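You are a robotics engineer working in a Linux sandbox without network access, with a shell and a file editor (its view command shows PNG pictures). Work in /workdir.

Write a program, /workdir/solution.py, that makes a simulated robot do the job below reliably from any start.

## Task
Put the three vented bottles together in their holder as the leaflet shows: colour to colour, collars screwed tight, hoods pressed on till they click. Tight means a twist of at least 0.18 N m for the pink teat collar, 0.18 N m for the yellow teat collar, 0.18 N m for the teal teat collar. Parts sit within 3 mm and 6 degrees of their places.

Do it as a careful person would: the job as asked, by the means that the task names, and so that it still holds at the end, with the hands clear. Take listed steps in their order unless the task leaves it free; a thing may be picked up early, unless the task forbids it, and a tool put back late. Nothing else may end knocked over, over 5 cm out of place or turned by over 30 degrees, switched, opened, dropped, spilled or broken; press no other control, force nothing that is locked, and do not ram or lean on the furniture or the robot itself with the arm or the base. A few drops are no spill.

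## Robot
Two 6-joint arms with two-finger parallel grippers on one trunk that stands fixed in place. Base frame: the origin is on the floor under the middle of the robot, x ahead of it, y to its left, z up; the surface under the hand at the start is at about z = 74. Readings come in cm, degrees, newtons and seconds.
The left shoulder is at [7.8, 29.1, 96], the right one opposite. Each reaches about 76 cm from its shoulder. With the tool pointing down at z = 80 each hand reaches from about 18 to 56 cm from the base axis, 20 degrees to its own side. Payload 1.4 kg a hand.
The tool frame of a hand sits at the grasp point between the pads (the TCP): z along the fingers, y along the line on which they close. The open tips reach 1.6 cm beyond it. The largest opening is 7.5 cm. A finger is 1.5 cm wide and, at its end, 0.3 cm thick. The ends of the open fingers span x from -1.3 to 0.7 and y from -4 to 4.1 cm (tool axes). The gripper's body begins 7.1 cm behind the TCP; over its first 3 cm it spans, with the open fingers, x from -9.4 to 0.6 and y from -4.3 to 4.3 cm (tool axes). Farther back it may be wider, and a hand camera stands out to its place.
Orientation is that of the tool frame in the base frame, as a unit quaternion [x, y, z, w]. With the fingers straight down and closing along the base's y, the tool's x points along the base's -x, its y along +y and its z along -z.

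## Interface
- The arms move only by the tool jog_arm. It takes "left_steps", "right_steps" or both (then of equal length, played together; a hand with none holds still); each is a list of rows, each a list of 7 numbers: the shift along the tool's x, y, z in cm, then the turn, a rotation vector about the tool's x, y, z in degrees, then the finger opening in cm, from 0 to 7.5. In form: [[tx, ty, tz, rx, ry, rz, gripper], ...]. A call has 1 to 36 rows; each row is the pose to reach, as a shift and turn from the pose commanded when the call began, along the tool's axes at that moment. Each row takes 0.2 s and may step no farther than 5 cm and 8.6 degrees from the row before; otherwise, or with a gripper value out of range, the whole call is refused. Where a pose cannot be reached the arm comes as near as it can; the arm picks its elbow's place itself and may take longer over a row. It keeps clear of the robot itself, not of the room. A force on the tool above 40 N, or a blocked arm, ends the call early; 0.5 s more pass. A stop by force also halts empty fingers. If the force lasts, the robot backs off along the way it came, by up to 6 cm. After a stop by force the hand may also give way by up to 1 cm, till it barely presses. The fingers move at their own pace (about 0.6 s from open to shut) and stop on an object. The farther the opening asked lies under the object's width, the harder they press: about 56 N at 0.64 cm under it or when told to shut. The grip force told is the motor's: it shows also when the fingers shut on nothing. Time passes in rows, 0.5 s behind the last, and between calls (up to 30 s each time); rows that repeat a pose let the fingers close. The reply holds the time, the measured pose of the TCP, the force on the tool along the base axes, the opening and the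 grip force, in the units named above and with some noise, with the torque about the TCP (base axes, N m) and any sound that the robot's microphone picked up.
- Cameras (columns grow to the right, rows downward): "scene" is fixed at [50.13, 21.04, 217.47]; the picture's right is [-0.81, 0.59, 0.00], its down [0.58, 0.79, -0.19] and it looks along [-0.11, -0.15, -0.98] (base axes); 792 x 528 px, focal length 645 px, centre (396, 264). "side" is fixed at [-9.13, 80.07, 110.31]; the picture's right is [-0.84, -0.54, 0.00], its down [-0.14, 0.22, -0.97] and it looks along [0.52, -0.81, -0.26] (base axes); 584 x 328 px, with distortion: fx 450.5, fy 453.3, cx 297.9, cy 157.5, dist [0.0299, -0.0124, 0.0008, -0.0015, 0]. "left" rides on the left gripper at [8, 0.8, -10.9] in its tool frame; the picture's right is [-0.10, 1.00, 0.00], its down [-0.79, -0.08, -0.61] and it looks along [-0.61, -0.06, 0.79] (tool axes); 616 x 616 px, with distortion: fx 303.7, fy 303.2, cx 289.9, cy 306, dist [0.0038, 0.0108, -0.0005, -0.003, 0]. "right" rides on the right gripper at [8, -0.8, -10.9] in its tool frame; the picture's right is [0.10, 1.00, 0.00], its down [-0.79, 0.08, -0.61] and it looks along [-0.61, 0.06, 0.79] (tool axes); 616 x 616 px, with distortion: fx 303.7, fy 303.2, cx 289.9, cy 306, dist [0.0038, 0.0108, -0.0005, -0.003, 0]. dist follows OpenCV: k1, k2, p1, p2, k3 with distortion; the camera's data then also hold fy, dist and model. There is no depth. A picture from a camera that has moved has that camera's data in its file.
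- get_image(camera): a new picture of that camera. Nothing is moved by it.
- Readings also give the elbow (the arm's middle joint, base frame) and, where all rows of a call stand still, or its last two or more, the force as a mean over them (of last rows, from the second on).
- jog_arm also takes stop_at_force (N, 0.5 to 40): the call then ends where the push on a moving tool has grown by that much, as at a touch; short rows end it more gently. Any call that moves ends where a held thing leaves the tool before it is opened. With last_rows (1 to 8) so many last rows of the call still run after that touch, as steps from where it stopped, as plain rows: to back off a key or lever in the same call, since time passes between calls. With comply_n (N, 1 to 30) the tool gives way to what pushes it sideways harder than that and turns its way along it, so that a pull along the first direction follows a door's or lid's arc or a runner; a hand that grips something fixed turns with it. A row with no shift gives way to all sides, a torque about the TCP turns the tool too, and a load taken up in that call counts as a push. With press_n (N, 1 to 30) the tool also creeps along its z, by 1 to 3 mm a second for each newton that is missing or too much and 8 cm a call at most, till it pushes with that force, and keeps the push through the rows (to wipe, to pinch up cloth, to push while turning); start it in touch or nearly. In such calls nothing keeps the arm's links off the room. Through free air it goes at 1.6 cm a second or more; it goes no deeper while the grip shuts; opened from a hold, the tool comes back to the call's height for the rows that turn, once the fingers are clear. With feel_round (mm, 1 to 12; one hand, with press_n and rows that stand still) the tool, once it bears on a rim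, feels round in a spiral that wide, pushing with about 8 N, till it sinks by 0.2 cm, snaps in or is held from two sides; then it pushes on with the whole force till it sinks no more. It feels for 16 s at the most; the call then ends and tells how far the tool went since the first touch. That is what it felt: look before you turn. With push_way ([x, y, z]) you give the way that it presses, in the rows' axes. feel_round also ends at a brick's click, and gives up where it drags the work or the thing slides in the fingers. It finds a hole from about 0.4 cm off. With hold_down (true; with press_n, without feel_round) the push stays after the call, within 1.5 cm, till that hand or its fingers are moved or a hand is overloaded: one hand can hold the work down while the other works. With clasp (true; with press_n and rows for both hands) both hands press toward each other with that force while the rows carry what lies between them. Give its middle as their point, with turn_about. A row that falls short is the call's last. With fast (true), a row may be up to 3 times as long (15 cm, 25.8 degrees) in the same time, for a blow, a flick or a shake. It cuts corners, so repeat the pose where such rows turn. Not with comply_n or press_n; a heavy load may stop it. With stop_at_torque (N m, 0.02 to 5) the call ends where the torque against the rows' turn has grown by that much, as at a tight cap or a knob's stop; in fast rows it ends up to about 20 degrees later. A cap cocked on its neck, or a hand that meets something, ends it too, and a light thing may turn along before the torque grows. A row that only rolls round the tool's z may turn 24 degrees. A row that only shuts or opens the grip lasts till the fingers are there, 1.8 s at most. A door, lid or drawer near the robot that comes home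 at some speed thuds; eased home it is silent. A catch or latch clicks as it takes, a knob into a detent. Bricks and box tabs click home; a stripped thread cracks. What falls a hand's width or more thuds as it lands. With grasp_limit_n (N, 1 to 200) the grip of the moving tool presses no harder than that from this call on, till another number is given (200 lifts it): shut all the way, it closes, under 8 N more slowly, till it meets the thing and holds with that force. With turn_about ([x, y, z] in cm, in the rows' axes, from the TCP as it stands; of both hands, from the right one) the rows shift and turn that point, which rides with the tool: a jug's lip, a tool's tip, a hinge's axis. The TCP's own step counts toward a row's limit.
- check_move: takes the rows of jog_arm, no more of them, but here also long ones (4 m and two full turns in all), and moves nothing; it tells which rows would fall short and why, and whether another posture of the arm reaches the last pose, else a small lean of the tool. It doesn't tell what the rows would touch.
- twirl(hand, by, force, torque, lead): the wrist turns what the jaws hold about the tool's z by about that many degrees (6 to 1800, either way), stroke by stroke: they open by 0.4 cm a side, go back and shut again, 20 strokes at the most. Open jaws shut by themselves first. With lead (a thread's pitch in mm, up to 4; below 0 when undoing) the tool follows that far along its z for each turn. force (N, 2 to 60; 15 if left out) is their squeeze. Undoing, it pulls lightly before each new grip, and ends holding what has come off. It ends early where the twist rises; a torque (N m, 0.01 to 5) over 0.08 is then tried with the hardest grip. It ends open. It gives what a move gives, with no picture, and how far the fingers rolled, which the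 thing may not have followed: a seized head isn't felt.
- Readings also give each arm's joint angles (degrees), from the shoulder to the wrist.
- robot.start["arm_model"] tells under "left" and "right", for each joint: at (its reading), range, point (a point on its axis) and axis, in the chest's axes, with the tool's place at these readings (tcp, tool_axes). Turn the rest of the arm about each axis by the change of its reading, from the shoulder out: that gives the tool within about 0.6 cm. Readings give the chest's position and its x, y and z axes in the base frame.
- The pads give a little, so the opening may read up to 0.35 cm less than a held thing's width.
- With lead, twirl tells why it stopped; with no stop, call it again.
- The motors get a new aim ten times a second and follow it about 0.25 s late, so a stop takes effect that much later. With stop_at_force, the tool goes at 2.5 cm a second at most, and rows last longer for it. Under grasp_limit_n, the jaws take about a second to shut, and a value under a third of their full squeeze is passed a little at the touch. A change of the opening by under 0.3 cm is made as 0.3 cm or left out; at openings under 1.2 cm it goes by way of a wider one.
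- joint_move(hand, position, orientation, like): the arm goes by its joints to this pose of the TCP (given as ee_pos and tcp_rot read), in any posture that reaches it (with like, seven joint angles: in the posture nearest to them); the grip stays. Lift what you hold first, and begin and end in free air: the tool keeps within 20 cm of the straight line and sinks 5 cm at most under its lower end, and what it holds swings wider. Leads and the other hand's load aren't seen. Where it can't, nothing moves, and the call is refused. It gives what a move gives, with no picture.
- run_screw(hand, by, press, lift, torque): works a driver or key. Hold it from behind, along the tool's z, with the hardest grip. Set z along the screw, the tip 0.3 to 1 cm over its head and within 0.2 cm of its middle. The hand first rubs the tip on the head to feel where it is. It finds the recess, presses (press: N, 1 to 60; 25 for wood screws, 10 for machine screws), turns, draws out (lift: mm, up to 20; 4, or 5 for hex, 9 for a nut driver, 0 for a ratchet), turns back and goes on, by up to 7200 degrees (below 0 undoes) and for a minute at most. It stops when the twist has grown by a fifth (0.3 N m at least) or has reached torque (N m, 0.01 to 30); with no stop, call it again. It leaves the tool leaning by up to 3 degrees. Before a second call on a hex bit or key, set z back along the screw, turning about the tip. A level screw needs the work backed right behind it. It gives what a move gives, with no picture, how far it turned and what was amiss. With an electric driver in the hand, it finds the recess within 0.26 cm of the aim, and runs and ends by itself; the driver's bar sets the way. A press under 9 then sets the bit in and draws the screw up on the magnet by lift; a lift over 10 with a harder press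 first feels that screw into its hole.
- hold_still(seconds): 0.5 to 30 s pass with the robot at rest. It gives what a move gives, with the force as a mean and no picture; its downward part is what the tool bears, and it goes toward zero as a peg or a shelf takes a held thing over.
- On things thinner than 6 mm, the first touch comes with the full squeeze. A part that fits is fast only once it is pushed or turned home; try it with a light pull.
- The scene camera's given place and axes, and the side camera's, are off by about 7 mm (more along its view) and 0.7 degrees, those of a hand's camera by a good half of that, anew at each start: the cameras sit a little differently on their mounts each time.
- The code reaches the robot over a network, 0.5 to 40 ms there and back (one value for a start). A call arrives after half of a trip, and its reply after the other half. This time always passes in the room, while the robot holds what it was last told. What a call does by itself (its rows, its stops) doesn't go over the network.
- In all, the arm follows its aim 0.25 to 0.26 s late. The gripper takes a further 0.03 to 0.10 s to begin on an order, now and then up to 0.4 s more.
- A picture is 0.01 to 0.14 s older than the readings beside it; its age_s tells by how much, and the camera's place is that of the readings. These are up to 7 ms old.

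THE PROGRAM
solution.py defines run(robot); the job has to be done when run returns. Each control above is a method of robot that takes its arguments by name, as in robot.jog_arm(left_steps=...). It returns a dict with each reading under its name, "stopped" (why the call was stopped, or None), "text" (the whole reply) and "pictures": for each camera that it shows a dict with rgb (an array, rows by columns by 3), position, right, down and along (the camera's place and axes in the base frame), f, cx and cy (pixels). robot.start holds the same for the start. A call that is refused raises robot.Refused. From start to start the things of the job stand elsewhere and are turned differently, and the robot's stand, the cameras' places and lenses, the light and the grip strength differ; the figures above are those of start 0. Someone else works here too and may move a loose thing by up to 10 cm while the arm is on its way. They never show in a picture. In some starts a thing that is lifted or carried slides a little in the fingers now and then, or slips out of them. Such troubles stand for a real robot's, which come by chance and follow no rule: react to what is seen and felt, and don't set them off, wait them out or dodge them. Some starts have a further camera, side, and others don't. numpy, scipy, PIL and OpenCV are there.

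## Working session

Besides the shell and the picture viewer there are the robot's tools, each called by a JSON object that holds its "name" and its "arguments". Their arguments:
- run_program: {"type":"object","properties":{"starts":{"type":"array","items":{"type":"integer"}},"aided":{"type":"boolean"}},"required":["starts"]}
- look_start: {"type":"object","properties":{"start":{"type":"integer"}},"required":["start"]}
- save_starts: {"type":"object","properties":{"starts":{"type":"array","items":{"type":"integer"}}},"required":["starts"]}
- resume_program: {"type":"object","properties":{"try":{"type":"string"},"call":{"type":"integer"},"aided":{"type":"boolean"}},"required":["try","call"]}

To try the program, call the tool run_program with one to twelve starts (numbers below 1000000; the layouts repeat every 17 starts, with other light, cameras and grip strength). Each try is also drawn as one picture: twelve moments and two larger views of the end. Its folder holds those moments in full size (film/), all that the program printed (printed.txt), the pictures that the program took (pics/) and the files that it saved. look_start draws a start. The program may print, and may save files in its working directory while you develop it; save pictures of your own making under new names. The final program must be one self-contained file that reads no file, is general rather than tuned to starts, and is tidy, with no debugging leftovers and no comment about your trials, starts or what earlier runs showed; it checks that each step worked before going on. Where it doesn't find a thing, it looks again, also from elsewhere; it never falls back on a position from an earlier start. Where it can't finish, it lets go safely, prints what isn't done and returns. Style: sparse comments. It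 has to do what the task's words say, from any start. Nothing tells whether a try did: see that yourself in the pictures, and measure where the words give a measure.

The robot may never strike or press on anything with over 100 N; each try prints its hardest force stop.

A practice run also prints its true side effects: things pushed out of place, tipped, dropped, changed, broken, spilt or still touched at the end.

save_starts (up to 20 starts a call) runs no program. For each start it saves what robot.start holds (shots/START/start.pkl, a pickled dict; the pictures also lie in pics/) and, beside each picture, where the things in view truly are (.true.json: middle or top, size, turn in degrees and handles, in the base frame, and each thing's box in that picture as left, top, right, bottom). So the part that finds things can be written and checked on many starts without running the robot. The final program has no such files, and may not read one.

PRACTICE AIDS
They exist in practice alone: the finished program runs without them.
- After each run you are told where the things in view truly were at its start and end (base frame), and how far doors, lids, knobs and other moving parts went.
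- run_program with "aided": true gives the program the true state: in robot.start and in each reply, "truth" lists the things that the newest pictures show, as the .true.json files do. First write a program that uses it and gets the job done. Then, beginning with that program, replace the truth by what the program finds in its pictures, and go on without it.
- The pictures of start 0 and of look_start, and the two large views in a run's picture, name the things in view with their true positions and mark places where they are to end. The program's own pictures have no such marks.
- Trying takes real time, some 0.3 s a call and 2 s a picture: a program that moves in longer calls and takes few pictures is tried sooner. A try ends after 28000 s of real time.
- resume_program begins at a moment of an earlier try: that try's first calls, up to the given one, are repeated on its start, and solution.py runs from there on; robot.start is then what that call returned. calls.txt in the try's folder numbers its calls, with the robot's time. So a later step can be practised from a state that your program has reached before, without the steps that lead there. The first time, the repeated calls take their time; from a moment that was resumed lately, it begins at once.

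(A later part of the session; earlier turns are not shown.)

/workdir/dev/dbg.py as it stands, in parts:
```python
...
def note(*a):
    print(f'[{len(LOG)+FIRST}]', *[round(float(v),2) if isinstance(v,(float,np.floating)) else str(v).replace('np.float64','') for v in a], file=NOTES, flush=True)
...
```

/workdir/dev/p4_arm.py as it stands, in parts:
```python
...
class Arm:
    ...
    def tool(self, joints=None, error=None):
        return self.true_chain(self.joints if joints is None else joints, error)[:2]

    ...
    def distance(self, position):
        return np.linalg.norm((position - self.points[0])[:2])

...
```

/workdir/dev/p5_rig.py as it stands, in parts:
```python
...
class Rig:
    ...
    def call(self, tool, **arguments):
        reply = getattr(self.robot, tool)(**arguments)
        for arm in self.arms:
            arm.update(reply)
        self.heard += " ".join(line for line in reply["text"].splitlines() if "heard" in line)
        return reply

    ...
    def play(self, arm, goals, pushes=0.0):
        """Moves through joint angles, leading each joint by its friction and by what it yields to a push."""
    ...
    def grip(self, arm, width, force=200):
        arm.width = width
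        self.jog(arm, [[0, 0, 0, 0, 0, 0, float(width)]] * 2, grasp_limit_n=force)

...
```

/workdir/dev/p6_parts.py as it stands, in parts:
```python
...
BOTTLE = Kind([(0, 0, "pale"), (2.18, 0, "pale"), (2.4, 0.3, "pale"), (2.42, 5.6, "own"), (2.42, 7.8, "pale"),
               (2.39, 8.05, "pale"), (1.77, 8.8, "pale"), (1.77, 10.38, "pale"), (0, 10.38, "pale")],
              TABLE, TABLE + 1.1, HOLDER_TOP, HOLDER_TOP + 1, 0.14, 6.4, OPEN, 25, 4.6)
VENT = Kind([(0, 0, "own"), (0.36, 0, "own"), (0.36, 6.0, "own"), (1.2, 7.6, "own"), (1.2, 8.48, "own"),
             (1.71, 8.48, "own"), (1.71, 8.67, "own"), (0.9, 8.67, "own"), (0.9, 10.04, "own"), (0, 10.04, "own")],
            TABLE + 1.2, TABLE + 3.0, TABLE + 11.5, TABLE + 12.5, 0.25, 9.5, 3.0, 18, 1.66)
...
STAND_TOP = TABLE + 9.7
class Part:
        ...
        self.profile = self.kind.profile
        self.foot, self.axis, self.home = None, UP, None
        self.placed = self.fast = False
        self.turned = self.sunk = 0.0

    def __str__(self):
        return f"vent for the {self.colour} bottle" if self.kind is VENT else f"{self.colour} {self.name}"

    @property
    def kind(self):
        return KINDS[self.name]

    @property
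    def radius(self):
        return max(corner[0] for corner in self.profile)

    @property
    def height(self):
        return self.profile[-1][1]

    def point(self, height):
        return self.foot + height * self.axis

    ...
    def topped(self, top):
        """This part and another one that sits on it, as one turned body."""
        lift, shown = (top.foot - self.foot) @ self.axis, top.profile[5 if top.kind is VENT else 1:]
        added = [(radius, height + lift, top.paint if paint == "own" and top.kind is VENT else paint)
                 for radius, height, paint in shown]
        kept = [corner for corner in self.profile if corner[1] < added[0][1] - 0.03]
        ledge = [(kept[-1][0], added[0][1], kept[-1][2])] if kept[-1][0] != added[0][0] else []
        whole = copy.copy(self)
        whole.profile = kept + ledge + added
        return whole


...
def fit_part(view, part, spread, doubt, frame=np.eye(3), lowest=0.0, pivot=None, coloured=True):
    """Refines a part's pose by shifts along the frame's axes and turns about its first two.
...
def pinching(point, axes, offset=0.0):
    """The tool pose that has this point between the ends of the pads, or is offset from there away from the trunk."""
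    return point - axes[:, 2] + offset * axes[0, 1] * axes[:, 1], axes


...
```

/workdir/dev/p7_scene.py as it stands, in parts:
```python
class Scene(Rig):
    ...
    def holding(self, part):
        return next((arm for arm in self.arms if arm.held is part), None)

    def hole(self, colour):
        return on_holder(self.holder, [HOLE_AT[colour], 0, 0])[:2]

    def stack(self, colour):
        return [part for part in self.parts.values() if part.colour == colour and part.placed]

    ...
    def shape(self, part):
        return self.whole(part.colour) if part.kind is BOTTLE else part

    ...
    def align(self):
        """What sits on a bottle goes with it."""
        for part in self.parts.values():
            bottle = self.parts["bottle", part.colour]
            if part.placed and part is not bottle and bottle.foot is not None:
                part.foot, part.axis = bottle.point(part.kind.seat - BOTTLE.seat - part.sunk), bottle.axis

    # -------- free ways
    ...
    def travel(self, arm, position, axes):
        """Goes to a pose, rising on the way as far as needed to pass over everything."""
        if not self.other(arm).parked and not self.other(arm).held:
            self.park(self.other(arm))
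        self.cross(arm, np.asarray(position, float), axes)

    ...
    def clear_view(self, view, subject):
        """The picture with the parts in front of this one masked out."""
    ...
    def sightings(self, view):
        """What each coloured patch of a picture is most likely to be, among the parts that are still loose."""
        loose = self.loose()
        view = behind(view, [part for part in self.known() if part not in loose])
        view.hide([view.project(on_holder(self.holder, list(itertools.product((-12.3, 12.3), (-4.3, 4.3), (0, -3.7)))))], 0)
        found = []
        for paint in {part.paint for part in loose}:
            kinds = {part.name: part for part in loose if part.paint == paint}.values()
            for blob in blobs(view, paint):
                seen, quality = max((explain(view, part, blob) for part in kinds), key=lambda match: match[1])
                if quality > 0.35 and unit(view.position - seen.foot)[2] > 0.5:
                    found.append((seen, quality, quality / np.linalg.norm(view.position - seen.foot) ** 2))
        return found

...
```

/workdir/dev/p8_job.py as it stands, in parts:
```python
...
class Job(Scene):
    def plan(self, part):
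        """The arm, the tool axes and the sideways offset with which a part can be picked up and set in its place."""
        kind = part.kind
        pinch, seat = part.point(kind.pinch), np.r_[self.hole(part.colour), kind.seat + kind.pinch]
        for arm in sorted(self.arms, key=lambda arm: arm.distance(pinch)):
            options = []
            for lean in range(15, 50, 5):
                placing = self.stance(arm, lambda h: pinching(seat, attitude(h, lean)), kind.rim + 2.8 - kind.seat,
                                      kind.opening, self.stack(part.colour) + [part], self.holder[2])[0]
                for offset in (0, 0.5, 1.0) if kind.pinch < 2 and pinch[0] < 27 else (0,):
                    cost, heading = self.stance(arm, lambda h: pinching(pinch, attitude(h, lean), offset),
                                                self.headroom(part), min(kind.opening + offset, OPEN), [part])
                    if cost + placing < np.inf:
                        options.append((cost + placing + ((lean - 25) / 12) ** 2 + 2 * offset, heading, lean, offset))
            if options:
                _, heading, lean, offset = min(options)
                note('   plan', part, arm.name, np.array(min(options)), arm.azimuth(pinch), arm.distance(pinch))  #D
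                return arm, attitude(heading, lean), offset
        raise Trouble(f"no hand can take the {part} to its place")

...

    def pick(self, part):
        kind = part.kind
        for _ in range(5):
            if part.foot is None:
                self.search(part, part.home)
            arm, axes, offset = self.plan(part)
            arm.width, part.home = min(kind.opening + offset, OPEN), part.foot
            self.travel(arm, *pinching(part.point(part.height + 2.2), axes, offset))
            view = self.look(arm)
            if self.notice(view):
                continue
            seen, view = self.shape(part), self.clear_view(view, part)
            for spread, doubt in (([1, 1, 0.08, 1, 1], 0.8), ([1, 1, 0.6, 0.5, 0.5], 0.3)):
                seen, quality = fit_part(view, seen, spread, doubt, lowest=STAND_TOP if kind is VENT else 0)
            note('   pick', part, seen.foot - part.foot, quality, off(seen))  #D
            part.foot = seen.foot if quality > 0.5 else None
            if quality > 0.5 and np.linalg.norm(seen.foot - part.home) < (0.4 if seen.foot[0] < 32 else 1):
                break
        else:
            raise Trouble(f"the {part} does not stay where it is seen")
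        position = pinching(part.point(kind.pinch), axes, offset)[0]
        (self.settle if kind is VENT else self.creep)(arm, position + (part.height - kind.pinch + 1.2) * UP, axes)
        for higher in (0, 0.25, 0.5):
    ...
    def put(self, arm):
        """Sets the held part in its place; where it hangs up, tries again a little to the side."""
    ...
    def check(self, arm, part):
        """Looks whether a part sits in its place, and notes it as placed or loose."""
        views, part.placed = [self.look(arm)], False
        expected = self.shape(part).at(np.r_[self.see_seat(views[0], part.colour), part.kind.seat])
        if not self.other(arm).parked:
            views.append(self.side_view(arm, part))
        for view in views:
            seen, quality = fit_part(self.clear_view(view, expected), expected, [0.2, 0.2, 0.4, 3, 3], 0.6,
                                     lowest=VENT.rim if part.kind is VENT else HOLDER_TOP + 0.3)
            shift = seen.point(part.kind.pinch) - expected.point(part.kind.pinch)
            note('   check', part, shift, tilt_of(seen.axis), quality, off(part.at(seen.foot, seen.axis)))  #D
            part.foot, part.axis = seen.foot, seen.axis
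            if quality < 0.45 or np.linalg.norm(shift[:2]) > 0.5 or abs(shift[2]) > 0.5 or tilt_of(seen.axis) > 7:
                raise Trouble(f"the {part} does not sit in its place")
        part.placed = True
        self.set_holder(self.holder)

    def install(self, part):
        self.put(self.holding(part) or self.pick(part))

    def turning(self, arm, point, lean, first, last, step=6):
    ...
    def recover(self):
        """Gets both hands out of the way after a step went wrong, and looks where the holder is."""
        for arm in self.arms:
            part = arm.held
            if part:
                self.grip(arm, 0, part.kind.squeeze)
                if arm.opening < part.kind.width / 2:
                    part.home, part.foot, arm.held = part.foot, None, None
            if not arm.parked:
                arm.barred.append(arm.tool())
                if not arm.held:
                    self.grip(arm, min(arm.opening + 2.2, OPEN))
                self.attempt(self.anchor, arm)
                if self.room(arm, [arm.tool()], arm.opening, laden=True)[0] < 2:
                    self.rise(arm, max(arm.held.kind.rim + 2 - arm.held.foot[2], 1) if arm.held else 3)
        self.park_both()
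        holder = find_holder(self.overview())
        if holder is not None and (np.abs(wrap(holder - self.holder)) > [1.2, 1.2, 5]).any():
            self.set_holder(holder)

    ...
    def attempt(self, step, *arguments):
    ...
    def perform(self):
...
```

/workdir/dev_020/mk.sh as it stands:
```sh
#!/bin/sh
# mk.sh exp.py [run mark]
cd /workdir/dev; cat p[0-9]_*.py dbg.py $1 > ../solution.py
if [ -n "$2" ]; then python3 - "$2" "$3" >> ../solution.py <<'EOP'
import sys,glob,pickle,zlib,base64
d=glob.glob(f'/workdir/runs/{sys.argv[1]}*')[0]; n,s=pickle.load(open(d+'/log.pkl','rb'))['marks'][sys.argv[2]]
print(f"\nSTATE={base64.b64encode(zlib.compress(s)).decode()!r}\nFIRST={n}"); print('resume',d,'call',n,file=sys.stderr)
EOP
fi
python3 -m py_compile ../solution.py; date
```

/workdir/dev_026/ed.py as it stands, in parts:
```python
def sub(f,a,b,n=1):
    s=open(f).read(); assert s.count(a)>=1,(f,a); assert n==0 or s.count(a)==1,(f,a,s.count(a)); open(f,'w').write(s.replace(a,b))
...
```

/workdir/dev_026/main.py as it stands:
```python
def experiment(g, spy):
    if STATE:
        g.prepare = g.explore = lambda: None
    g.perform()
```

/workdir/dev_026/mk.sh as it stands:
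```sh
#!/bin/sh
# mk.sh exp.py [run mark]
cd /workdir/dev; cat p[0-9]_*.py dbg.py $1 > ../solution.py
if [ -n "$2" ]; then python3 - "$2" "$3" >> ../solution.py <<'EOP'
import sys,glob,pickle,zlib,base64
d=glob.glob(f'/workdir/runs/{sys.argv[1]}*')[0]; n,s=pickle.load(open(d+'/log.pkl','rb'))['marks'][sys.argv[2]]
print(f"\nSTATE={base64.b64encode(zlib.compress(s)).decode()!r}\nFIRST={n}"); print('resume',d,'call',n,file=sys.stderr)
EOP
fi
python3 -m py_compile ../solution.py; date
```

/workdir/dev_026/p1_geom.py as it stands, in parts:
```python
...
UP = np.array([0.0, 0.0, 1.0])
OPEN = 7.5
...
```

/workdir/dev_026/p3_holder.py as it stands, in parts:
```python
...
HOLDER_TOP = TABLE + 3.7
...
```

```bash
cd /workdir/runs/; grep -n -B28 -A6 "has not come tight" 033_start72/notes.txt | cut -c1-240; echo; grep -B16 -A10 "does not see the pink" 033_start81/notes.txt | cut -c1-240; echo; grep -B10 -A10 "held thing left" 033_start85/notes.txt | cut -c1-240
```

```text
405-[397]       way left [48.42  3.49 90.78] 102 [(0.0)]
406-[399]       holder [-0.15 -0.21 -0.01] 0.89
407-[400]       way right [ 38.76 -10.52  94.  ] 101 [(0.0)]
408-[400]    watch right [ 38.76 -10.52  94.  ] 58.26 45.0 vs -32.26 0.16 0.0
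409-[402]       side holder [-0.23 -0.    0.  ] 0.87
410-[402]       held yellow bottle [-0.54 -0.    0.03] [11.2  -0.43] [1.39, 0.87] ERR [0.21 0.22 0.01] tilt 11
411-[402]    over yellow bottle [-1.55  1.38] 1.42 11.42 TRUE miss [-0.9  0.6] tilt 11 foot 79.7
412-[403]       settle [-0.15  0.11 -0.03] [0. 0. 0. 0. 0. 0.]
413-[404]       settle [-0.13  0.09 -0.03] [ 0.04  0.15 -0.23 -0.02  0.1   0.  ]
414-[405]       settle [ 0.01 -0.15 -0.03] [-0.    0.29 -0.46  0.01  0.01  0.07]
415-[406]       settle [ 0.13 -0.1  -0.01] [-0.11  0.14 -0.27 -0.06 -0.13 -0.23]
416-[407]       settle [-0.1   0.11 -0.18] [-0.12 -0.14  0.18 -0.31 -0.16 -0.22]
417-[408]       holder [-0.14 -0.25 -0.22] 0.72
418-[409]       side holder [-0.02  0.2   0.  ] 0.88
419-[409]       held yellow bottle [ 0.03 -0.   -0.05] [-0.06 -0.41] [1.49, 1.4] ERR [ 0.13  0.25 -0.05] tilt 1
420-[409]    over yellow bottle [0.   0.36] 0.26 0.34 TRUE miss [-0.1  0.1] tilt 1 foot 78.9
421-[410]       settle [ 0.2   0.12 -0.07] [-0.07 -0.2   0.09 -0.39 -0.06 -0.16]
422-[411]       settle [-0.08 -0.03 -0.1 ] [ 0.15 -0.36  0.24 -0.4   0.17 -0.03]
423-[412]       holder [ 0.   -0.01 -0.05] 0.75
424-[413]       side holder [-0.02  0.21  0.  ] 0.88
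425-[413]       held yellow bottle [-0.01 -0.    0.03] [ 0.03 -0.4 ] [1.5, 1.39] ERR [0.12 0.2  0.02] tilt 1
426-[413]    over yellow bottle [-0.06  0.01] -0.07 0.21 TRUE miss [-0.2 -0.2] tilt 1 foot 78.6
427-[414]    down [0.12 0.06] 0.46 [-1.2  0.6  2.3]
428-[415]    down [-0.08  0.27] -0.14 [-0.3  0.7  3.4]
429-[419]       holder [ 0.09 -0.06 -0.11] 0.68
430-[420]       side holder [-0.14  0.28  0.  ] 0.96
431-[420]    check yellow bottle [-0.19  0.12  0.19] 0.46 0.81 ERR [-0.08  0.11  0.18] tilt 0
432-[420]    check yellow bottle [-0.09  0.06 -0.02] 1.13 0.86 ERR [-0.    0.05 -0.03] tilt 0
433:[420] TROUBLE the yellow collar has not come tight
434-[421]    TRUE yellow teat collar [45.8, 1.9, 86.9] yaw 96.0 tilt 0 [84.3, 89.5]
435-[421]  left p [47.91  3.13 92.24] qerr [-0.09  0.75  1.47 -1.35  0.25 -0.26] F [ 0.3 -0.2 -2.7] T [ 0.01 -0.1   0.  ] w 7.49 0.1
436-[421]  right p [ 38.79 -10.55  93.66] qerr [-0.27 -0.1  -0.56  0.75  0.23 -0.09] F [-0.6  0.1  1.4] T [-0.04  0.03 -0.03] w 7.49 0.0
437-[425]       way left [ 28.  40. 101.] 101 [(0.0)]
438-[426]       way right [ 28. -40. 101.] 101 [(0.0)]
439-[427]       way left [ 28.  40. 101.] 101 [(0.0)]

[285] MARK run down pink
[287]       way left [ 29.61   9.22 102.16] 102 [(0.0)]
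[289]       way right [25.76  2.48 95.04] 101 [(0.0)]
[291]    meet [0.54 1.47 0.66] [-0.03 -0.1   0.99] 0.6 ERR [0.6  0.96 0.76] tilt 0
[294]    helper 4.6 [-1.4 -3.2  0.9] [ 2.9 -1.3  0.7]
[294] MARK both pink
[295]    twist 2.5 0.33 0.17 [ 3.  -3.1  1.8] [-1.9 -2.5 -0.2] -0.77
[296]    twist 3.5 0.41 0.22 [ 1.9 -4.3  1.3] [-0.7 -1.3  1.1] -1.12
[297]    twist 4.5 0.51 0.37 [ 1.  -3.5  1.1] [-1.  -1.4  0.6] -1.66
[298] TRUE rel 85.0 bottle 96.0 [30.8, 7.5, 96.5] tilt 1 dz 6.6 age 0 0
[301]       way right [ 28. -40. 101.] cramped [(3.1), (6.1), (9.7), (14.4), (18.1), (20.6), (1.0)]
[304]       way left [43.3  14.58 90.86] 102 [(0.0)]
[306]       holder [0.05 0.06 0.41] 0.82
[307]       way right [45.39 -1.82 94.  ] 101 [(0.0)]
[307]    watch right [45.39 -1.82 94.  ] -259.75 45.0 vs 17.84 1.11 0.0
[309]       side holder None 0.47
[309] TROUBLE the right hand does not see the pink place
[310]    TRUE pink teat collar [44.2, 13.2, 92.0] yaw -139.0 tilt 0 [89.3, 94.6]
[310]  left p [43.26 14.82 90.87] qerr [-0.14 -0.73 -0.46  0.75 -0.27 -0.36] F [-0.3  0.3  0.6] T [-0.01  0.02 -0.01] w 4.37 56.7
[310]  right p [45.5  -1.93 93.68] qerr [-0.29  0.53  0.2  -0.15  0.5   0.14] F [5.5 0.7 1.8] T [-0.03  0.05 -0.03] w 7.49 0.0
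[314]       way left [ 28.  40. 101.] 101 [(0.0)]
[315]       way right [ 28. -40. 101.] 101 [(0.0)]
[316]       way left [ 28.  40. 101.] 101 [(0.0)]
[318]       way right [ 28. -40. 101.] 101 [(0.0)]
[320] MARK install bottle pink
[321]       way left [43.12 14.84 90.86] 101 [(0.0)]
[323]       holder [-0.15 -0.34 -0.51] 0.76

[129]    check pink bottle [ 0.04  0.1  -0.01] 0.14 0.9 ERR [-0.01 -0.03 -0.02] tilt 0
[129]    check pink bottle [ 0.04  0.11 -0.02] 0.21 0.87 ERR [-0.01 -0.03 -0.03] tilt 0
[129] MARK install vent teal
[129]    plan vent for the teal bottle left [ 1.19 57.07 25.    0.  ] 7.0 42.63
[130]       way right [ 28. -40. 101.] 94 [(0.9), (2.5), (3.4), (4.2), (4.0), (3.2), (0.0)]
[132]       way left [48.08 34.84 88.35] 91 [(0.0), (0.0)]
[134]    pick vent for the teal bottle [ 0.15  0.2  -0.07] 0.75 ERR [-0.21  0.56 -0.05] tilt 0
[135]       settle [0.04 0.12 0.07] [0. 0. 0. 0. 0. 0.]
[136]       settle [0.08 0.11 0.23] [ 0.08  0.04  0.01  0.07 -0.03  0.12]
[137]       settle [-0.05  0.04  0.02] [ 0.18  0.2   0.08  0.05 -0.01  0.13]
[139] jog_arm stopped in row 1 (left hand): the held thing left the tool; the commanded pose is now the measured one
[139]    grip [ 0.14 -0.07  0.07] 1.65
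[142]       way left [40.35 -3.73 98.47] 98 [(0.0)]
[144]       holder [ 0.12 -0.15  0.11] 0.94
[144]       stack teal [0.1  0.11 0.04] [0. 0. 1.] 0.71 ERR [-0.07  0.04  0.03] tilt 0
[146]       way right [ 30.52 -13.61 100.5 ] 101 [(0.0)]
[146]    watch right [ 30.52 -13.61 100.5 ] 46.63 45.0 vs -44.54 0.29 0.0
[148]       side holder [0.06 0.46 0.  ] 0.93
[148]       stack teal [-0.12 -0.15  0.21] [0. 0. 1.] 0.8 ERR [-0.18 -0.1   0.2 ] tilt 0
[148]       held vent for the teal bottle [-0.19 -0.    0.  ] [-0.65 -0.37] [1.83, 1.73] ERR [0.01 0.03 0.08] tilt 0
[148]    over vent for the teal bottle [-0.29  0.25] 1.46 0.59 TRUE miss [-0.4  0.3] tilt 0 foot 87.9
```

```bash
cd /workdir/runs/; sed -n 380,404p 033_start72/notes.txt | cut -c1-240; tail -n +466 033_start78/calls.txt | head -8 | cut -c1-300; cat 033_start78/printed.txt | head -30
```

```text
[357]       holder [-0.02  0.01  0.05] 0.95
[357]       stack yellow [-0.14  0.06  0.03] [-0.  0.  1.] 0.71 ERR [ 0.07 -0.05  0.02] tilt 0
[358]       side holder [ 0.23 -0.11  0.  ] 0.64
[358]       stack yellow [ 0.19 -0.06 -0.15] [-0. -0.  1.] 0.78 ERR [ 0.25 -0.1  -0.16] tilt 0
[358]    check yellow collar [ 0.04 -0.05  0.13] 0.21 0.89 ERR [ 0.09 -0.1   0.05] tilt 0
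[358]    check yellow collar [-0.11  0.12  0.17] 1.92 0.86 ERR [-0.01  0.05  0.1 ] tilt 0
[358] MARK screw collar yellow
[358]    screw left 20 70 49.77
[359]       way right [ 28. -40. 101.] 101 [(0.0)]
[361]       way left [47.86  3.26 93.14] 102 [(0.0)]
[363]       holder [0.38 0.14 0.11] 0.96
[363]       stack yellow [-0.24  0.08  0.13] [-0.01  0.    1.  ] 0.76 ERR [ 0.03 -0.05  0.12] tilt 0
[364]       settle [-0.09  0.01 -0.24] [0. 0. 0. 0. 0. 0.]
[367]    stroke 140.0 [-0.   -0.43 -0.37] [-0.07 -0.08  0.01]
[371]    stroke 280.0 [-0.12 -0.44 -0.13] [-0.09 -0.06  0.05]
[375]    stroke 420.0 [-0.17 -0.38 -0.31] [-0.01  0.1   0.01]
[379]    stroke 560.0 [-0.16 -0.47 -0.63] [-0.01  0.04  0.02]
[383]    stroke 660.0 [ 0.01 -0.37 -0.65] [-0.02  0.    0.01]
[383] MARK run down yellow
[384]       way left [ 33.21  10.27 102.08] cramped [(0.1), (1.3), (2.3), (5.0), (6.6), (5.7)]
[387]       way right [29.    3.98 95.02] 95 [(1.1), (3.1), (6.0), (9.5), (12.7), (14.6), (0.0)]
[389]    meet [0.62 1.27 0.54] [-0.03 -0.08  1.  ] 0.53 ERR [0.28 0.87 0.62] tilt 0
[392]    helper 5.33 [-3.  -1.8  0.4] [ 4.1 -1.9  1.7]
[392] MARK both yellow
[394]       way right [ 28. -40. 101.] cramped [(5.7), (9.1), (13.5), (17.8), (22.3), (25.0), (0.8)]
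466 808.5 s jog_arm
467 813.3 s jog_arm
468 814.8 s jog_arm
469 820.3 s jog_arm
470 822.3 s jog_arm
471 822.3 s get_image
472 823.2 s jog_arm
473 824.3 s jog_arm
A step went wrong: the right hand stopped short: stopped in row 9 (right hand): the held thing left the tool; the commanded pose is now the measured one.
A step went wrong: the teal bottle is nowhere to be seen.
A step went wrong: the teal bottle is nowhere to be seen.
A step went wrong: the teal bottle is nowhere to be seen.
A step went wrong: the teal bottle is nowhere to be seen.
A step went wrong: the teal bottle is nowhere to be seen.
Not done: the teal bottle is not in its place; the teal collar is not fastened; the teal hood is not in its place.
```

```bash
cd /workdir/dev; cat load.py t_seat.py t_sum.py ed.py x_back.py; grep -l "held thing left" ../runs/*/notes.txt | xargs grep -H "jog_arm stopped.*held thing left" | cut -c1-160
```

```text
import glob,pickle,sys,os
for f in sorted(glob.glob('/workdir/dev/p[0-9]_*.py')): exec(compile(open(f).read(),f,'exec'))
np.set_printoptions(precision=2, suppress=True, linewidth=220)
def note(*a): print(*a)
class Run:
    def __init__(s,d):
        s.d=d if '/' in d else glob.glob(f'/workdir/runs/{d}*')[0]; s.L=pickle.load(open(s.d+'/log.pkl','rb')); s.log=s.L['log']; s.start=s.L['start'] or next(x for x in (pickle.load(open(f,'rb'))['start'] for f in sorted(glob.glob('/workdir/runs/*_start%s/log.pkl'%s.d.split('start')[-1]))) if x)
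        s.files=sorted(f for f in glob.glob(s.d+'/pics/*.png') if not os.path.basename(f).startswith('000'))
        s.idx=[i for i,l in enumerate(s.log) if l[0]=='get_image']
        s.files=s.files[len(s.files)-len(s.idx):]
        s.arms={n:Arm(n,s.start) for n in ('left','right')}
        s.by={int(os.path.basename(f)[:3]):(f,i) for f,i in zip(s.files,s.idx)}
    def truth(s,n=None):
        T={t['name']:t for t in s.start.get('truth',[])}
        for l in s.log[:(s.by[n][1]+1 if n else 0)]:
            T.update({t['name']:t for t in l[2].get('truth',[])})
        return T
    def view(s,n,final=True):
        f,i=s.by[n]; name,kw,r,st=s.log[i]; cam=kw['camera']
        pic=dict(r['pictures'][cam]); pic['rgb']=cv2.imread(f)[...,::-1]
        if cam in s.arms:
            a=s.arms[cam]; k=s.log[-1][3][cam] if final else st[cam]
            a.joints=st[cam]['joints']; a.error=k['error']; a.mount=k['mount']; a.opening=st[cam]['opening']
            v=View(pic); a.mark(v); v.arm=a; v.tool=a.tool()
        else: v=View(pic)
        v.raw=pic['rgb']
        return v
def draw(v,items,centre=None,half=80,S=5):
    im=cv2.resize(np.ascontiguousarray(v.raw[...,::-1]),None,fx=S,fy=S,interpolation=cv2.INTER_CUBIC)
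    im=(255*(im/255.)**0.7).astype(np.uint8)
    for px,col in items:
        for p in px: cv2.circle(im,tuple(np.round((p+.5)*S-.5).astype(int).clip(-9999,9999).tolist()),1,col,-1)
    if centre is not None:
        im=np.pad(im,((half*S,)*2,(half*S,)*2,(0,0))); c=np.round(centre*S).astype(int).clip(0,[im.shape[1]-2*half*S,im.shape[0]-2*half*S])
        im=im[c[1]:c[1]+2*half*S,c[0]:c[0]+2*half*S]
    return im
def sheet(ims,cols,out='/workdir/view/a.png'):
    H=max(i.shape[0] for i in ims);W=max(i.shape[1] for i in ims)
    ims=[np.pad(i,((0,H-i.shape[0]),(0,W-i.shape[1]),(0,0))) for i in ims]
    while len(ims)%cols: ims.append(ims[0]*0)
    cv2.imwrite(out,np.vstack([np.hstack(ims[i:i+cols]) for i in range(0,len(ims),cols)]))

def off(*a): return ''
def mark(*a): pass
def turns(*a): return ''
def pic_at(r,call): return min(r.by,key=lambda k:abs(r.by[k][1]+1+r.L['first']-call))
exec(open('/workdir/dev/load.py').read())
exec(open('/workdir/dev/dbg.py').read().replace('def run(','def _run(').replace('def note(','def _note('))
def at(r,call):
    n=pic_at(r,call); i=r.by[n][1]; name,kw,rep,st=r.log[i]
    g=object.__new__(Job); g.__dict__.update(restore(st['rig']))
    for p in g.parts.values(): p.profile=p.kind.profile
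    for a in g.arms: a.__dict__.setdefault('barred',[])
    class S: pass
    global SPY
    SPY=S(); SPY.V=rep.get('truth',[]); SPY.T=r.truth(n); SPY.rig=g; SPY.true=lambda name:[t for k,t in SPY.T.items() if name in k]
    pic=dict(rep['pictures'][kw['camera']]); pic['rgb']=cv2.imread(r.by[n][0])[...,::-1]; v=View(pic); v.raw=pic['rgb']
    arm=getattr(g,kw['camera'],None)
    if arm: arm.mark(v)
    return g,arm,v
def over(v,p,col):
    ax=upright(p.axis); return [(v.project(e[0]@ax.T+p.foot),col) for e in contour(p.profile,p.paint,ax.T@(v.position-p.foot))]
import sys,glob,re,numpy as np
for d in sorted(glob.glob(f'/workdir/runs/{sys.argv[1]}_*')):
    L=open(d+'/notes.txt').read().split('\n'); s=d.split('start')[-1]
    for k,l in enumerate(L):
        m=re.match(r'\[(\d+)\] +held (.*?) \[(.*?)\]',l)
        if 'TROUBLE' in l or 'check_move' in l or 'jog_arm' in l and 'heard' not in l or 'moved' in l or 'Traceback' in l or m and abs(float(m[3].split()[2]))>0.4: print(s,l[:190])
        m=re.search(r'cramped \[(.*)\]',l)
        if m and min(map(float,re.findall(r'[\d.]+',m[1])))>1.5: print(s,l[:170])
        m=re.match(r'\[(\d+)\] +grip \[(.*?)\] (\S+)',l)
        if m and (2.2<float(m[3])<3.6 or float(m[3])<1.2): print(s,l)
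        m=re.match(r'\[(\d+)\] +(pick|check|meet|stack) .*\] (\S+ )?(0\.\d+) ERR',l)
        if m and float(m[4])<0.52: print(s,l[:150])
def sub(f,a,b,n=1):
    s=open(f).read(); assert s.count(a)>=1,(f,a); assert n==0 or s.count(a)==1,(f,a,s.count(a)); open(f,'w').write(s.replace(a,b))
def between(f,a,b,new):
    s=open(f).read(); i=s.index(a); j=s.index(b,i+1) if b else len(s); open(f,'w').write(s[:i]+new+s[j:])
def experiment(g, spy):
    g.prepare = g.explore = lambda: None
    old, n = g.see_held, [0]
    def flaky(*a):
        n[0] += 1
        old(*a)
        if n[0] <= 2: raise Trouble('injected')
    g.see_held = flaky
    steps = g.steps
    g.steps = lambda: [s for s in steps() if s[1].name != 'hood']
    g.perform()
../runs/026_start55/notes.txt:[159] jog_arm stopped in row 1 (left hand): the held thing left the tool; the commanded pose is now the measured one
../runs/032_start68/notes.txt:[173] jog_arm stopped in row 1 (left hand): the held thing left the tool; the commanded pose is now the measured one
../runs/032_start71/notes.txt:[171] jog_arm stopped in row 1 (left hand): the held thing left the tool; the commanded pose is now the measured one
../runs/032_start72/notes.txt:[126] jog_arm stopped in row 2 (left hand): the held thing left the tool; the commanded pose is now the measured one
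../runs/033_start78/notes.txt:[470] jog_arm stopped in row 9 (right hand): the held thing left the tool; the commanded pose is now the measured one
../runs/033_start85/notes.txt:[139] jog_arm stopped in row 1 (left hand): the held thing left the tool; the commanded pose is now the measured one
```

```bash
cd /workdir/dev; cat > t_a.py <<'E'
import pickle,numpy as np
L=pickle.load(open('/workdir/runs/033_start78/log.pkl','rb'))['log']
for i in range(465,474):
    n,kw,r,st=L[i]
    print(i+1,n,{k:(np.round(v,2).tolist() if isinstance(v,list) else v) for k,v in kw.items()} if i in(469,471,472) else '')
    print('   ',r['right_ee_pos'],r['right_width'],r['right_grasp_force'],r['right_ft_force'],r.get('time'))
    if i==469: print(r['text'])
    for t in r.get('truth',[]):
        if 'teal' in t['name']: print('     ',t['name'],t['centre'],t['tilt'])
E
python3 t_a.py
```

```text
466 jog_arm 
    [41.88, -4.6, 86.08] 6.46 0.0 [-1.3, -1.4, 0.7] 808.5
      teal vented bottle [41.8, -4.6, 80.3] 0
      teal teat collar [41.8, -4.6, 86.9] 0
      teal bottle hood [54.6, -24.0, 76.3] 0
467 jog_arm 
    [41.94, -4.99, 85.9] 6.46 0.0 [-3.0, -1.8, -0.8] 813.3
      teal vented bottle [41.8, -4.6, 80.3] 0
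      teal teat collar [41.8, -4.6, 86.9] 0
      teal bottle hood [54.6, -24.0, 76.3] 0
468 jog_arm 
    [41.99, -5.04, 85.94] 4.35 55.2 [-0.3, 0.1, -0.4] 814.8
      teal vented bottle [41.9, -4.6, 80.3] 1
      teal teat collar [42.0, -4.6, 86.9] 1
      teal bottle hood [54.6, -24.0, 76.3] 0
469 jog_arm 
    [41.79, -4.72, 85.75] 4.32 54.1 [-3.9, -4.6, 0.4] 820.3
      teal vented bottle [41.7, -4.6, 80.3] 1
      teal teat collar [41.6, -4.6, 86.9] 1
      teal bottle hood [54.6, -24.0, 76.3] 0
470 jog_arm {'right_steps': [[-0.52, 0.06, -1.16, -0.5, -0.79, 0.16, 0.0], [-0.81, 0.05, -1.94, -0.61, -0.96, 0.19, 0.0], [-1.05, 0.01, -2.73, -0.61, -0.95, 0.18, 0.0], [-1.32, -0.03, -3.57, -0.61, -0.95, 0.16, 0.0], [-1.57, -0.07, -4.36, -0.61, -0.94, 0.15, 0.0], [-1.77, -0.1, -5.01, -0.61, -0.94, 0.13, 0.0], [-1.94, -0.13, -5.54, -0.61, -0.93, 0.12, 0.0], [-1.94, -0.13, -5.54, -0.61, -0.93, 0.12, 0.0], [-1.94, -0.13, -5.54, -0.61, -0.93, 0.12, 0.0]]}
    [41.72, -4.77, 90.51] 1.05 41.6 [0.8, 0.4, -0.3] 822.3
time: 822.3
left_ee_pos: [28.75, 41.24, 101.12]
left_tcp_rot: [-0.148, 0.988, 0.009, 0.047]
left_ft_force: [1.4, -0.2, 0.7]
left_mean force: [1.26, 0.33, 1.19]
left_wrist_torque: [-0.02, 0.03, 0.03]
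left_width: 7.48
left_grasp_force: 0.0
left_joint angles: [-25.2, 0.8, 0.0, 96.1, 77.7, 89.4, -8.2]
left_elbow: [8.07, 30.99, 122.41]
right_ee_pos: [41.72, -4.77, 90.51]
right_tcp_rot: [-0.03, 0.986, -0.003, 0.163]
right_ft_force: [0.8, 0.4, -0.3]
right_mean force: [-1.18, -1.21, -2.6]
right_wrist_torque: [-0.04, -0.06, 0.0]
right_width: 1.05
right_grasp_force: 41.6
right_joint angles: [36.4, 32.0, 0.0, 79.9, 52.7, 100.9, 31.5]
right_elbow: [18.91, -20.5, 118.41]
right joints allow a turn about the tool's z of: [80.0, -150.0]
chest position: [-0.01, -0.01, 96.01]
chest axes: [[1.0, 0.0, 0.0], [0.0, 1.0, 0.0], [0.0, 0.0, 1.0]]
stopped in row 9 (right hand): the held thing left the tool; the commanded pose is now the measured one
      teal vented bottle [41.9, -4.6, 80.3] 0
      teal teat collar [41.8, -4.5, 86.9] 0
      teal bottle hood [54.6, -24.0, 76.3] 0
471 get_image Traceback (most recent call last):
  File "/workdir/dev/t_a.py", line 6, in <module>
    print('   ',r['right_ee_pos'],r['right_width'],r['right_grasp_force'],r['right_ft_force'],r.get('time'))
                ~^^^^^^^^^^^^^^^^
KeyError: 'right_ee_pos'
```

View /workdir/runs/033_start78/film.png

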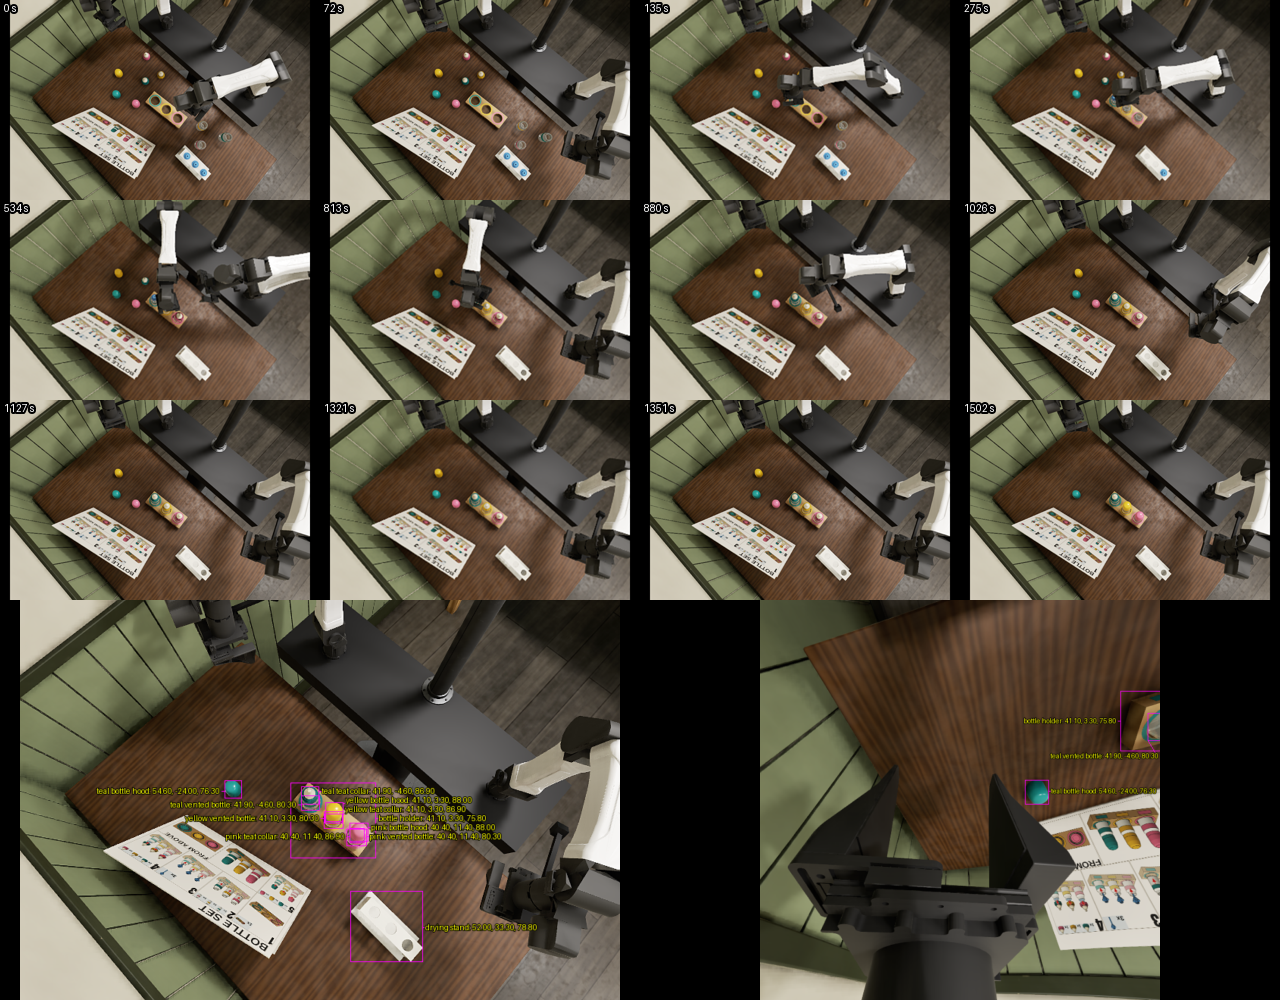

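```bash
cd /workdir; rm -rf dev_033; cp -r dev dev_033; cd dev; cat > t_e.py <<'E'
from ed import *
f='p8_job.py'
sub(f,'''    def install(self, part):
        self.put(self.holding(part) or self.pick(part))
''','''    def over_place(self, part):
        return part.foot is not None and np.linalg.norm(part.foot[:2] - self.hole(part.colour)) < 3

    def revisit(self, part):
        """Looks again at a part that may be in its place after all."""
        arm, axes, _ = self.plan(part)
        arm.width = OPEN
        self.travel(arm, *pinching(part.point(self.shape(part).height + 3), axes))
        self.check(arm, part)

    def install(self, part):
        if self.holding(part) or not (self.over_place(part) and self.attempt(self.revisit, part)):
            self.put(self.holding(part) or self.pick(part))
''')
sub(f,'''                if arm.opening < part.kind.width / 2:
                    part.home, part.foot, arm.held = part.foot, None, None
            if not arm.parked:
                arm.barred.append(arm.tool())
                if not arm.held:
                    self.grip(arm, min(arm.opening + 2.2, OPEN))
''','''                if arm.opening < part.kind.width / 2:
                    arm.held, part.home, part.axis = None, part.foot, UP
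                    part.foot = np.r_[self.hole(part.colour), part.kind.seat] if self.over_place(part) else None
            if not arm.parked:
                arm.barred.append(arm.tool())
                if not arm.held:
                    self.grip(arm, part.kind.opening if part else min(arm.opening + 2.2, OPEN))
''')
sub(f,'''                seen, quality = fit_part(view, seen, spread, doubt, lowest=STAND_TOP if kind is VENT else 0)
''','''                seen, quality = fit_part(view, seen, spread, doubt, lowest=self.lowest(part))
''')
sub(f,'''            seen, quality = fit_part(self.clear_view(view, expected), expected, [0.2, 0.2, 0.4, 3, 3], 0.6,
                                     lowest=VENT.rim if part.kind is VENT else HOLDER_TOP + 0.3)
''','''            seen, quality = fit_part(self.clear_view(view, expected), expected, [0.2, 0.2, 0.4, 3, 3], 0.6,
                                     lowest=self.lowest(expected))
''')
sub(f,'''    def over_place(self, part):
        return part.foot is not None and np.linalg.norm(part.foot[:2] - self.hole(part.colour)) < 3

''','')
sub(f,'''    def pick(self, part):
''','''    def over_place(self, part):
        return part.foot is not None and np.linalg.norm(part.foot[:2] - self.hole(part.colour)) < 3

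    def lowest(self, part):
        """The height below which a part is hidden by what it stands in."""
        if part.kind is VENT:
            return VENT.rim if self.over_place(part) else STAND_TOP
        return HOLDER_TOP + 0.3 if self.over_place(part) else 0

    def pick(self, part):
''')
sub(f,'''            self.travel(arm, *pinching(part.point(part.height + 2.2), axes, offset))
''','''            self.travel(arm, *pinching(part.point(self.shape(part).height + 2.2), axes, offset))
''')
sub('p7_scene.py','''            kinds = {part.name: part for part in loose if part.paint == paint}.values()
''','''            kinds = {part.name: self.shape(part) for part in loose if part.paint == paint}.values()
''')
E
python3 t_e.py; grep -n "hide(\|behind(view, \[part for part in self.known() if part not in loose" p7_scene.py
```

```text
188:        view = behind(view, [part for part in self.known() if part not in loose])
189:        view.hide([view.project(on_holder(self.holder, list(itertools.product((-12.3, 12.3), (-4.3, 4.3), (0, -3.7)))))], 0)
```

```bash
cd /workdir/dev; cat > t_e.py <<'E'
from ed import *
sub('p7_scene.py','''            kinds = {part.name: self.shape(part) for part in loose if part.paint == paint}.values()
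''','''            kinds = {part.name: part for part in loose if part.paint == paint}.values()
''')
sub('p7_scene.py','''            if part.placed and part is not bottle and bottle.foot is not None:
                part.foot, part.axis = bottle.point(part.kind.seat - BOTTLE.seat - part.sunk), bottle.axis
''','''            if part.placed and part is not bottle:
                part.foot, part.axis = None if bottle.foot is None else bottle.point(part.level), bottle.axis
''')
sub('p6_parts.py','''    def point(self, height):
''','''    @property
    def level(self):
        """How far above its bottle's foot it sits."""
        return self.kind.seat - BOTTLE.seat - self.sunk

    def point(self, height):
''')
sub('p6_parts.py','''        lift, shown = (top.foot - self.foot) @ self.axis, top.profile[5 if top.kind is VENT else 1:]
        added = [(radius, height + lift, top.paint if paint == "own" and top.kind is VENT else paint)
                 for radius, height, paint in shown]
''','''        added = [(radius, height + top.level, top.paint if paint == "own" and top.kind is VENT else paint)
                 for radius, height, paint in top.profile[5 if top.kind is VENT else 1:]]
''')
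E
python3 t_e.py; ./mk.sh main.py 033_start78 "run down teal"; cat > x_a.py <<'E'
def experiment(g, spy):
    g.prepare = g.explore = lambda: None
    arm = g.right
    if not g.attempt(g.tighten, arm, g.parts['collar','teal']): g.attempt(g.recover)
    g.perform()
E
./mk.sh x_a.py 033_start78 "run down teal"
```

```text
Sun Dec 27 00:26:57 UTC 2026
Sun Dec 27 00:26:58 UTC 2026resume /workdir/runs/033_start78 call 469
resume /workdir/runs/033_start78 call 469
```

{"name": "resume_program", "arguments": {"try": "runs/033_start78", "call": 469, "aided": true}}

```text
start 78: the program ran to its end; ended at 1152 s after 215 calls; force stops 0; side effects: none; picture: runs/034_start78/film.png
truly, at the start (base frame, cm): bottle holder middle [41.1, 3.3, 75.8], turned -85.0 degrees; pink vented bottle middle [42.7, 29.6, 79.2], turned -110.0 degrees; vent tube middle [52.1, 38.6, 80.2], turned -91.0 degrees; yellow vented bottle middle [34.5, 23.6, 79.2], turned -122.0 degrees; vent tube middle [52.0, 33.1, 80.2], turned -91.0 degrees; teal vented bottle middle [30.4, 36.6, 79.2], turned -41.0 degrees; vent tube middle [52.0, 27.6, 80.2], turned -91.0 degrees; pink teat collar middle [25.2, -28.8, 76.6], turned 9.0 degrees; pink bottle hood middle [50.6, -11.8, 76.3], turned -2.0 degrees; yellow teat collar middle [27.6, -13.9, 76.6], turned -23.0 degrees; yellow bottle hood middle [44.7, -32.7, 76.3], turned 23.0 degrees; teal teat collar middle [37.0, -18.0, 76.6], turned -34.0 degrees; teal bottle hood middle [54.6, -24.0, 76.3], turned 19.0 degrees; drying stand middle [52.0, 33.1, 78.8], turned -91.0 degrees
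truly, at the end (base frame, cm): bottle holder middle [41.1, 3.3, 75.8], turned -85.0 degrees; pink vented bottle middle [40.4, 11.4, 80.3], turned 160.0 degrees; vent tube middle [40.4, 11.4, 82.0], turned -176.0 degrees; yellow vented bottle middle [41.1, 3.3, 80.3], turned 160.0 degrees; vent tube middle [41.9, -4.6, 82.0], turned 144.0 degrees; teal vented bottle middle [41.9, -4.6, 80.3], turned 139.0 degrees; vent tube middle [41.1, 3.3, 82.0], turned -161.0 degrees; pink teat collar middle [40.4, 11.4, 86.9], turned 70.0 degrees; pink bottle hood middle [40.4, 11.4, 88.0], turned 55.0 degrees; yellow teat collar middle [41.1, 3.3, 86.9], turned 54.0 degrees; yellow bottle hood middle [41.1, 3.3, 88.0], turned 83.0 degrees; teal teat collar middle [41.9, -4.6, 86.9], turned 17.0 degrees; teal bottle hood middle [41.9, -4.6, 88.0], turned 67.0 degrees; drying stand middle [52.0, 33.3, 78.8], turned -91.0 degrees
A step went wrong: the right hand stopped short: stopped in row 9 (right hand): the held thing left the tool; the commanded pose is now the measured one.
All three bottles are put together.
```

```bash
cd /workdir/runs/034_start78; head -45 notes.txt | cut -c1-200
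```

```text
[470] jog_arm stopped in row 9 (right hand): the held thing left the tool; the commanded pose is now the measured one
[470] TROUBLE the right hand stopped short: stopped in row 9 (right hand): the held thing left the tool; the commanded pose is now the measured one
[475]       way right [ 28. -40. 101.] 101 [(0.0)]
[476]       way right [ 28. -40. 101.] 101 [(0.0)]
[478] MARK install bottle teal
[478]    plan teal bottle right [10.66 35.34 35.    0.  ] 34.89 42.44
[479]       way right [40.33 -6.06 93.22] 101 [(0.0)]
[481]       holder [ 0.07 -0.06  0.1 ] 0.97
[481]    check teal bottle [ 0.01 -0.    0.07] 0.39 0.83 ERR [-0.1  -0.07  0.06] tilt 0
[481] MARK screw collar teal
[481]    screw right 20 70 42.48
[482]       way right [40.97 -6.12 93.14] 93 [(0.0)]
[484]       holder [-0.05  0.05 -0.04] 0.99
[484]       stack teal [0.03 0.06 0.01] [-0.  0.  1.] 0.77 ERR [-0.06 -0.03  0.  ] tilt 0
[485]       settle [ 0.01 -0.13 -0.24] [0. 0. 0. 0. 0. 0.]
[486]       settle [-0.09 -0.05 -0.06] [ 0.12  0.3  -0.6   0.6   0.09  0.08]
[489]    stroke 690.0 [ 0.13  0.03 -0.58] [-0.01  0.    0.07]
[489] MARK run down teal
[491]       way right [ 30.01  -9.19 102.16] 102 [(0.0)]
[494]       way left [25.97 -2.03 94.94] 101 [(0.0)]
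[496]    meet [0.05 0.03 0.02] [0.01 0.01 1.  ] 0.75 ERR [0.03 0.25 0.06] tilt 0
[499]    helper 4.66 [-1.3  2.2  0. ] [2.  0.4 0.6]
[499] MARK both teal
[500]    twist 2.5 0.28 0.17 [3.7 0.8 0.9] [-1.   2.5  0.2] -0.69
[501]    twist 3.5 0.34 0.15 [2.3 1.  0.6] [-0.9  2.5  0.7] -1.53
[502]    twist 4.5 0.32 0.25 [ 1.5 -0.2  0.9] [-1.7  2.7  0.1] -2.68
[503]    twist 5.5 0.34 0.22 [2.1 0.9 0.8] [-2.   3.1  0.6] -3.62
[504]    twist 6.5 0.45 0.33 [2.4 1.  2. ] [-0.9  2.9 -0.1] -3.81
[505] TRUE rel -122.0 bottle 132.0 [30.9, -7.8, 96.5] tilt 1 dz 6.6 age 0 0
[509]       way left [ 28.  40. 101.] 101 [(0.0)]
[511]       way right [40.81 -6.03 90.86] 102 [(0.0)]
[513]       holder [ 0.08 -0.18 -0.25] 1.0
[514]       way left [25.23  0.65 94.  ] 101 [(0.0)]
[514]    watch left [25.23  0.65 94.  ] -25.82 45.0 vs 64.92 0.16 0.0
[516]       side holder [0.21 0.21 0.  ] 0.86
[516]       held teal bottle [-0.18 -0.    0.05] [-0.26 -0.54] [1.71, 1.61] ERR [-0.17  0.01  0.09] tilt 0
[516]    over teal bottle [-0.27  0.11] 1.5 0.32 TRUE miss [-0.1   0.07] tilt 0 foot 80.1
[517]       settle [ 0.03 -0.02 -0.17] [0. 0. 0. 0. 0. 0.]
[518]       holder [-0.1   0.15  0.22] 0.94
[519]       side holder [0.31 0.06 0.  ] 0.81
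[519]       held teal bottle [ 0.02 -0.    0.01] [ 0.2  -0.48] [1.71, 1.61] ERR [-0.08  0.06  0.13] tilt 0
[519]    over teal bottle [ 0.12 -0.19] -0.16 0.27 TRUE miss [ 0.2  -0.23] tilt 0 foot 78.4
[520]       settle [-0.03 -0.11 -0.18] [0. 0. 0. 0. 0. 0.]
[521]       settle [-0.22 -0.15 -0.16] [ 0.02  0.05 -0.31  0.24 -0.1   0.03]
[522]       settle [ 0.07  0.06 -0.09] [ 0.06  0.16 -0.69  0.29 -0.02 -0.05]
```

```bash
cd /workdir/dev; cat > t_e.py <<'E'
from ed import *
f='p8_job.py'
sub(f,'''        for arm in sorted(self.arms, key=lambda arm: arm.distance(pinch)):
            options = []
''','''        own = self.stack(part.colour) + [part]
        together = own if kind is BOTTLE or self.over_place(part) else [part]
        for arm in sorted(self.arms, key=lambda arm: arm.distance(pinch)):
            options = []
''')
sub(f,'''kind.opening, self.stack(part.colour) + [part], self.holder[2])[0]''','''kind.opening, own, self.holder[2])[0]''')
sub(f,'''min(kind.opening + offset, OPEN), [part])''','''min(kind.opening + offset, OPEN), together)''')
E
python3 t_e.py; cat > x_slip.py <<'E'
def experiment(g, spy):
    g.prepare = g.explore = lambda: None
    plan = {('bottle','pink'):2, ('bottle','yellow'):4, ('bottle','teal'):'seat', ('vent','pink'):3, ('vent','yellow'):6, ('vent','teal'):'seat',
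            ('collar','pink'):2, ('collar','yellow'):4, ('collar','teal'):'seat', ('hood','pink'):2, ('hood','yellow'):4, ('hood','teal'):'seat',
            ('stack','pink'):2, ('stack','yellow'):3.5, ('stack','teal'):5}
    rise, lower = g.rise, g.lower
    def key(arm):
        p = arm.held
        return p and ('stack' if p.kind is BOTTLE and len(g.stack(p.colour)) > 1 else p.name, p.colour)
    def drop(arm):
        note('INJECT', key(arm), plan.pop(key(arm)))
        g.call('jog_arm', **{arm.name + '_steps': [[0,0,0,0,0,0,min(arm.opening + 0.9, 7.5)]] * 4})
        g.play(arm, [arm.goal] * 5)
    def rise2(arm, height, *a):
        h = plan.get(key(arm))
        if h and h != 'seat':
            rise(arm, h, *a); drop(arm)
        rise(arm, height, *a)
    def lower2(arm):
        if plan.get(key(arm)) == 'seat': drop(arm)
        return lower(arm)
    g.rise, g.lower = rise2, lower2
    g.perform()
E
grep MARK ../runs/033_start77/notes.txt | head -3; ./mk.sh x_slip.py 033_start77 "$(grep MARK ../runs/033_start77/notes.txt | head -1 | sed 's/.*MARK //')"
```

```text
[63] MARK install bottle teal
[88] MARK install bottle yellow
[115] MARK install bottle pink
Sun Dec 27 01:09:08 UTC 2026resume /workdir/runs/033_start77 call 63
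```

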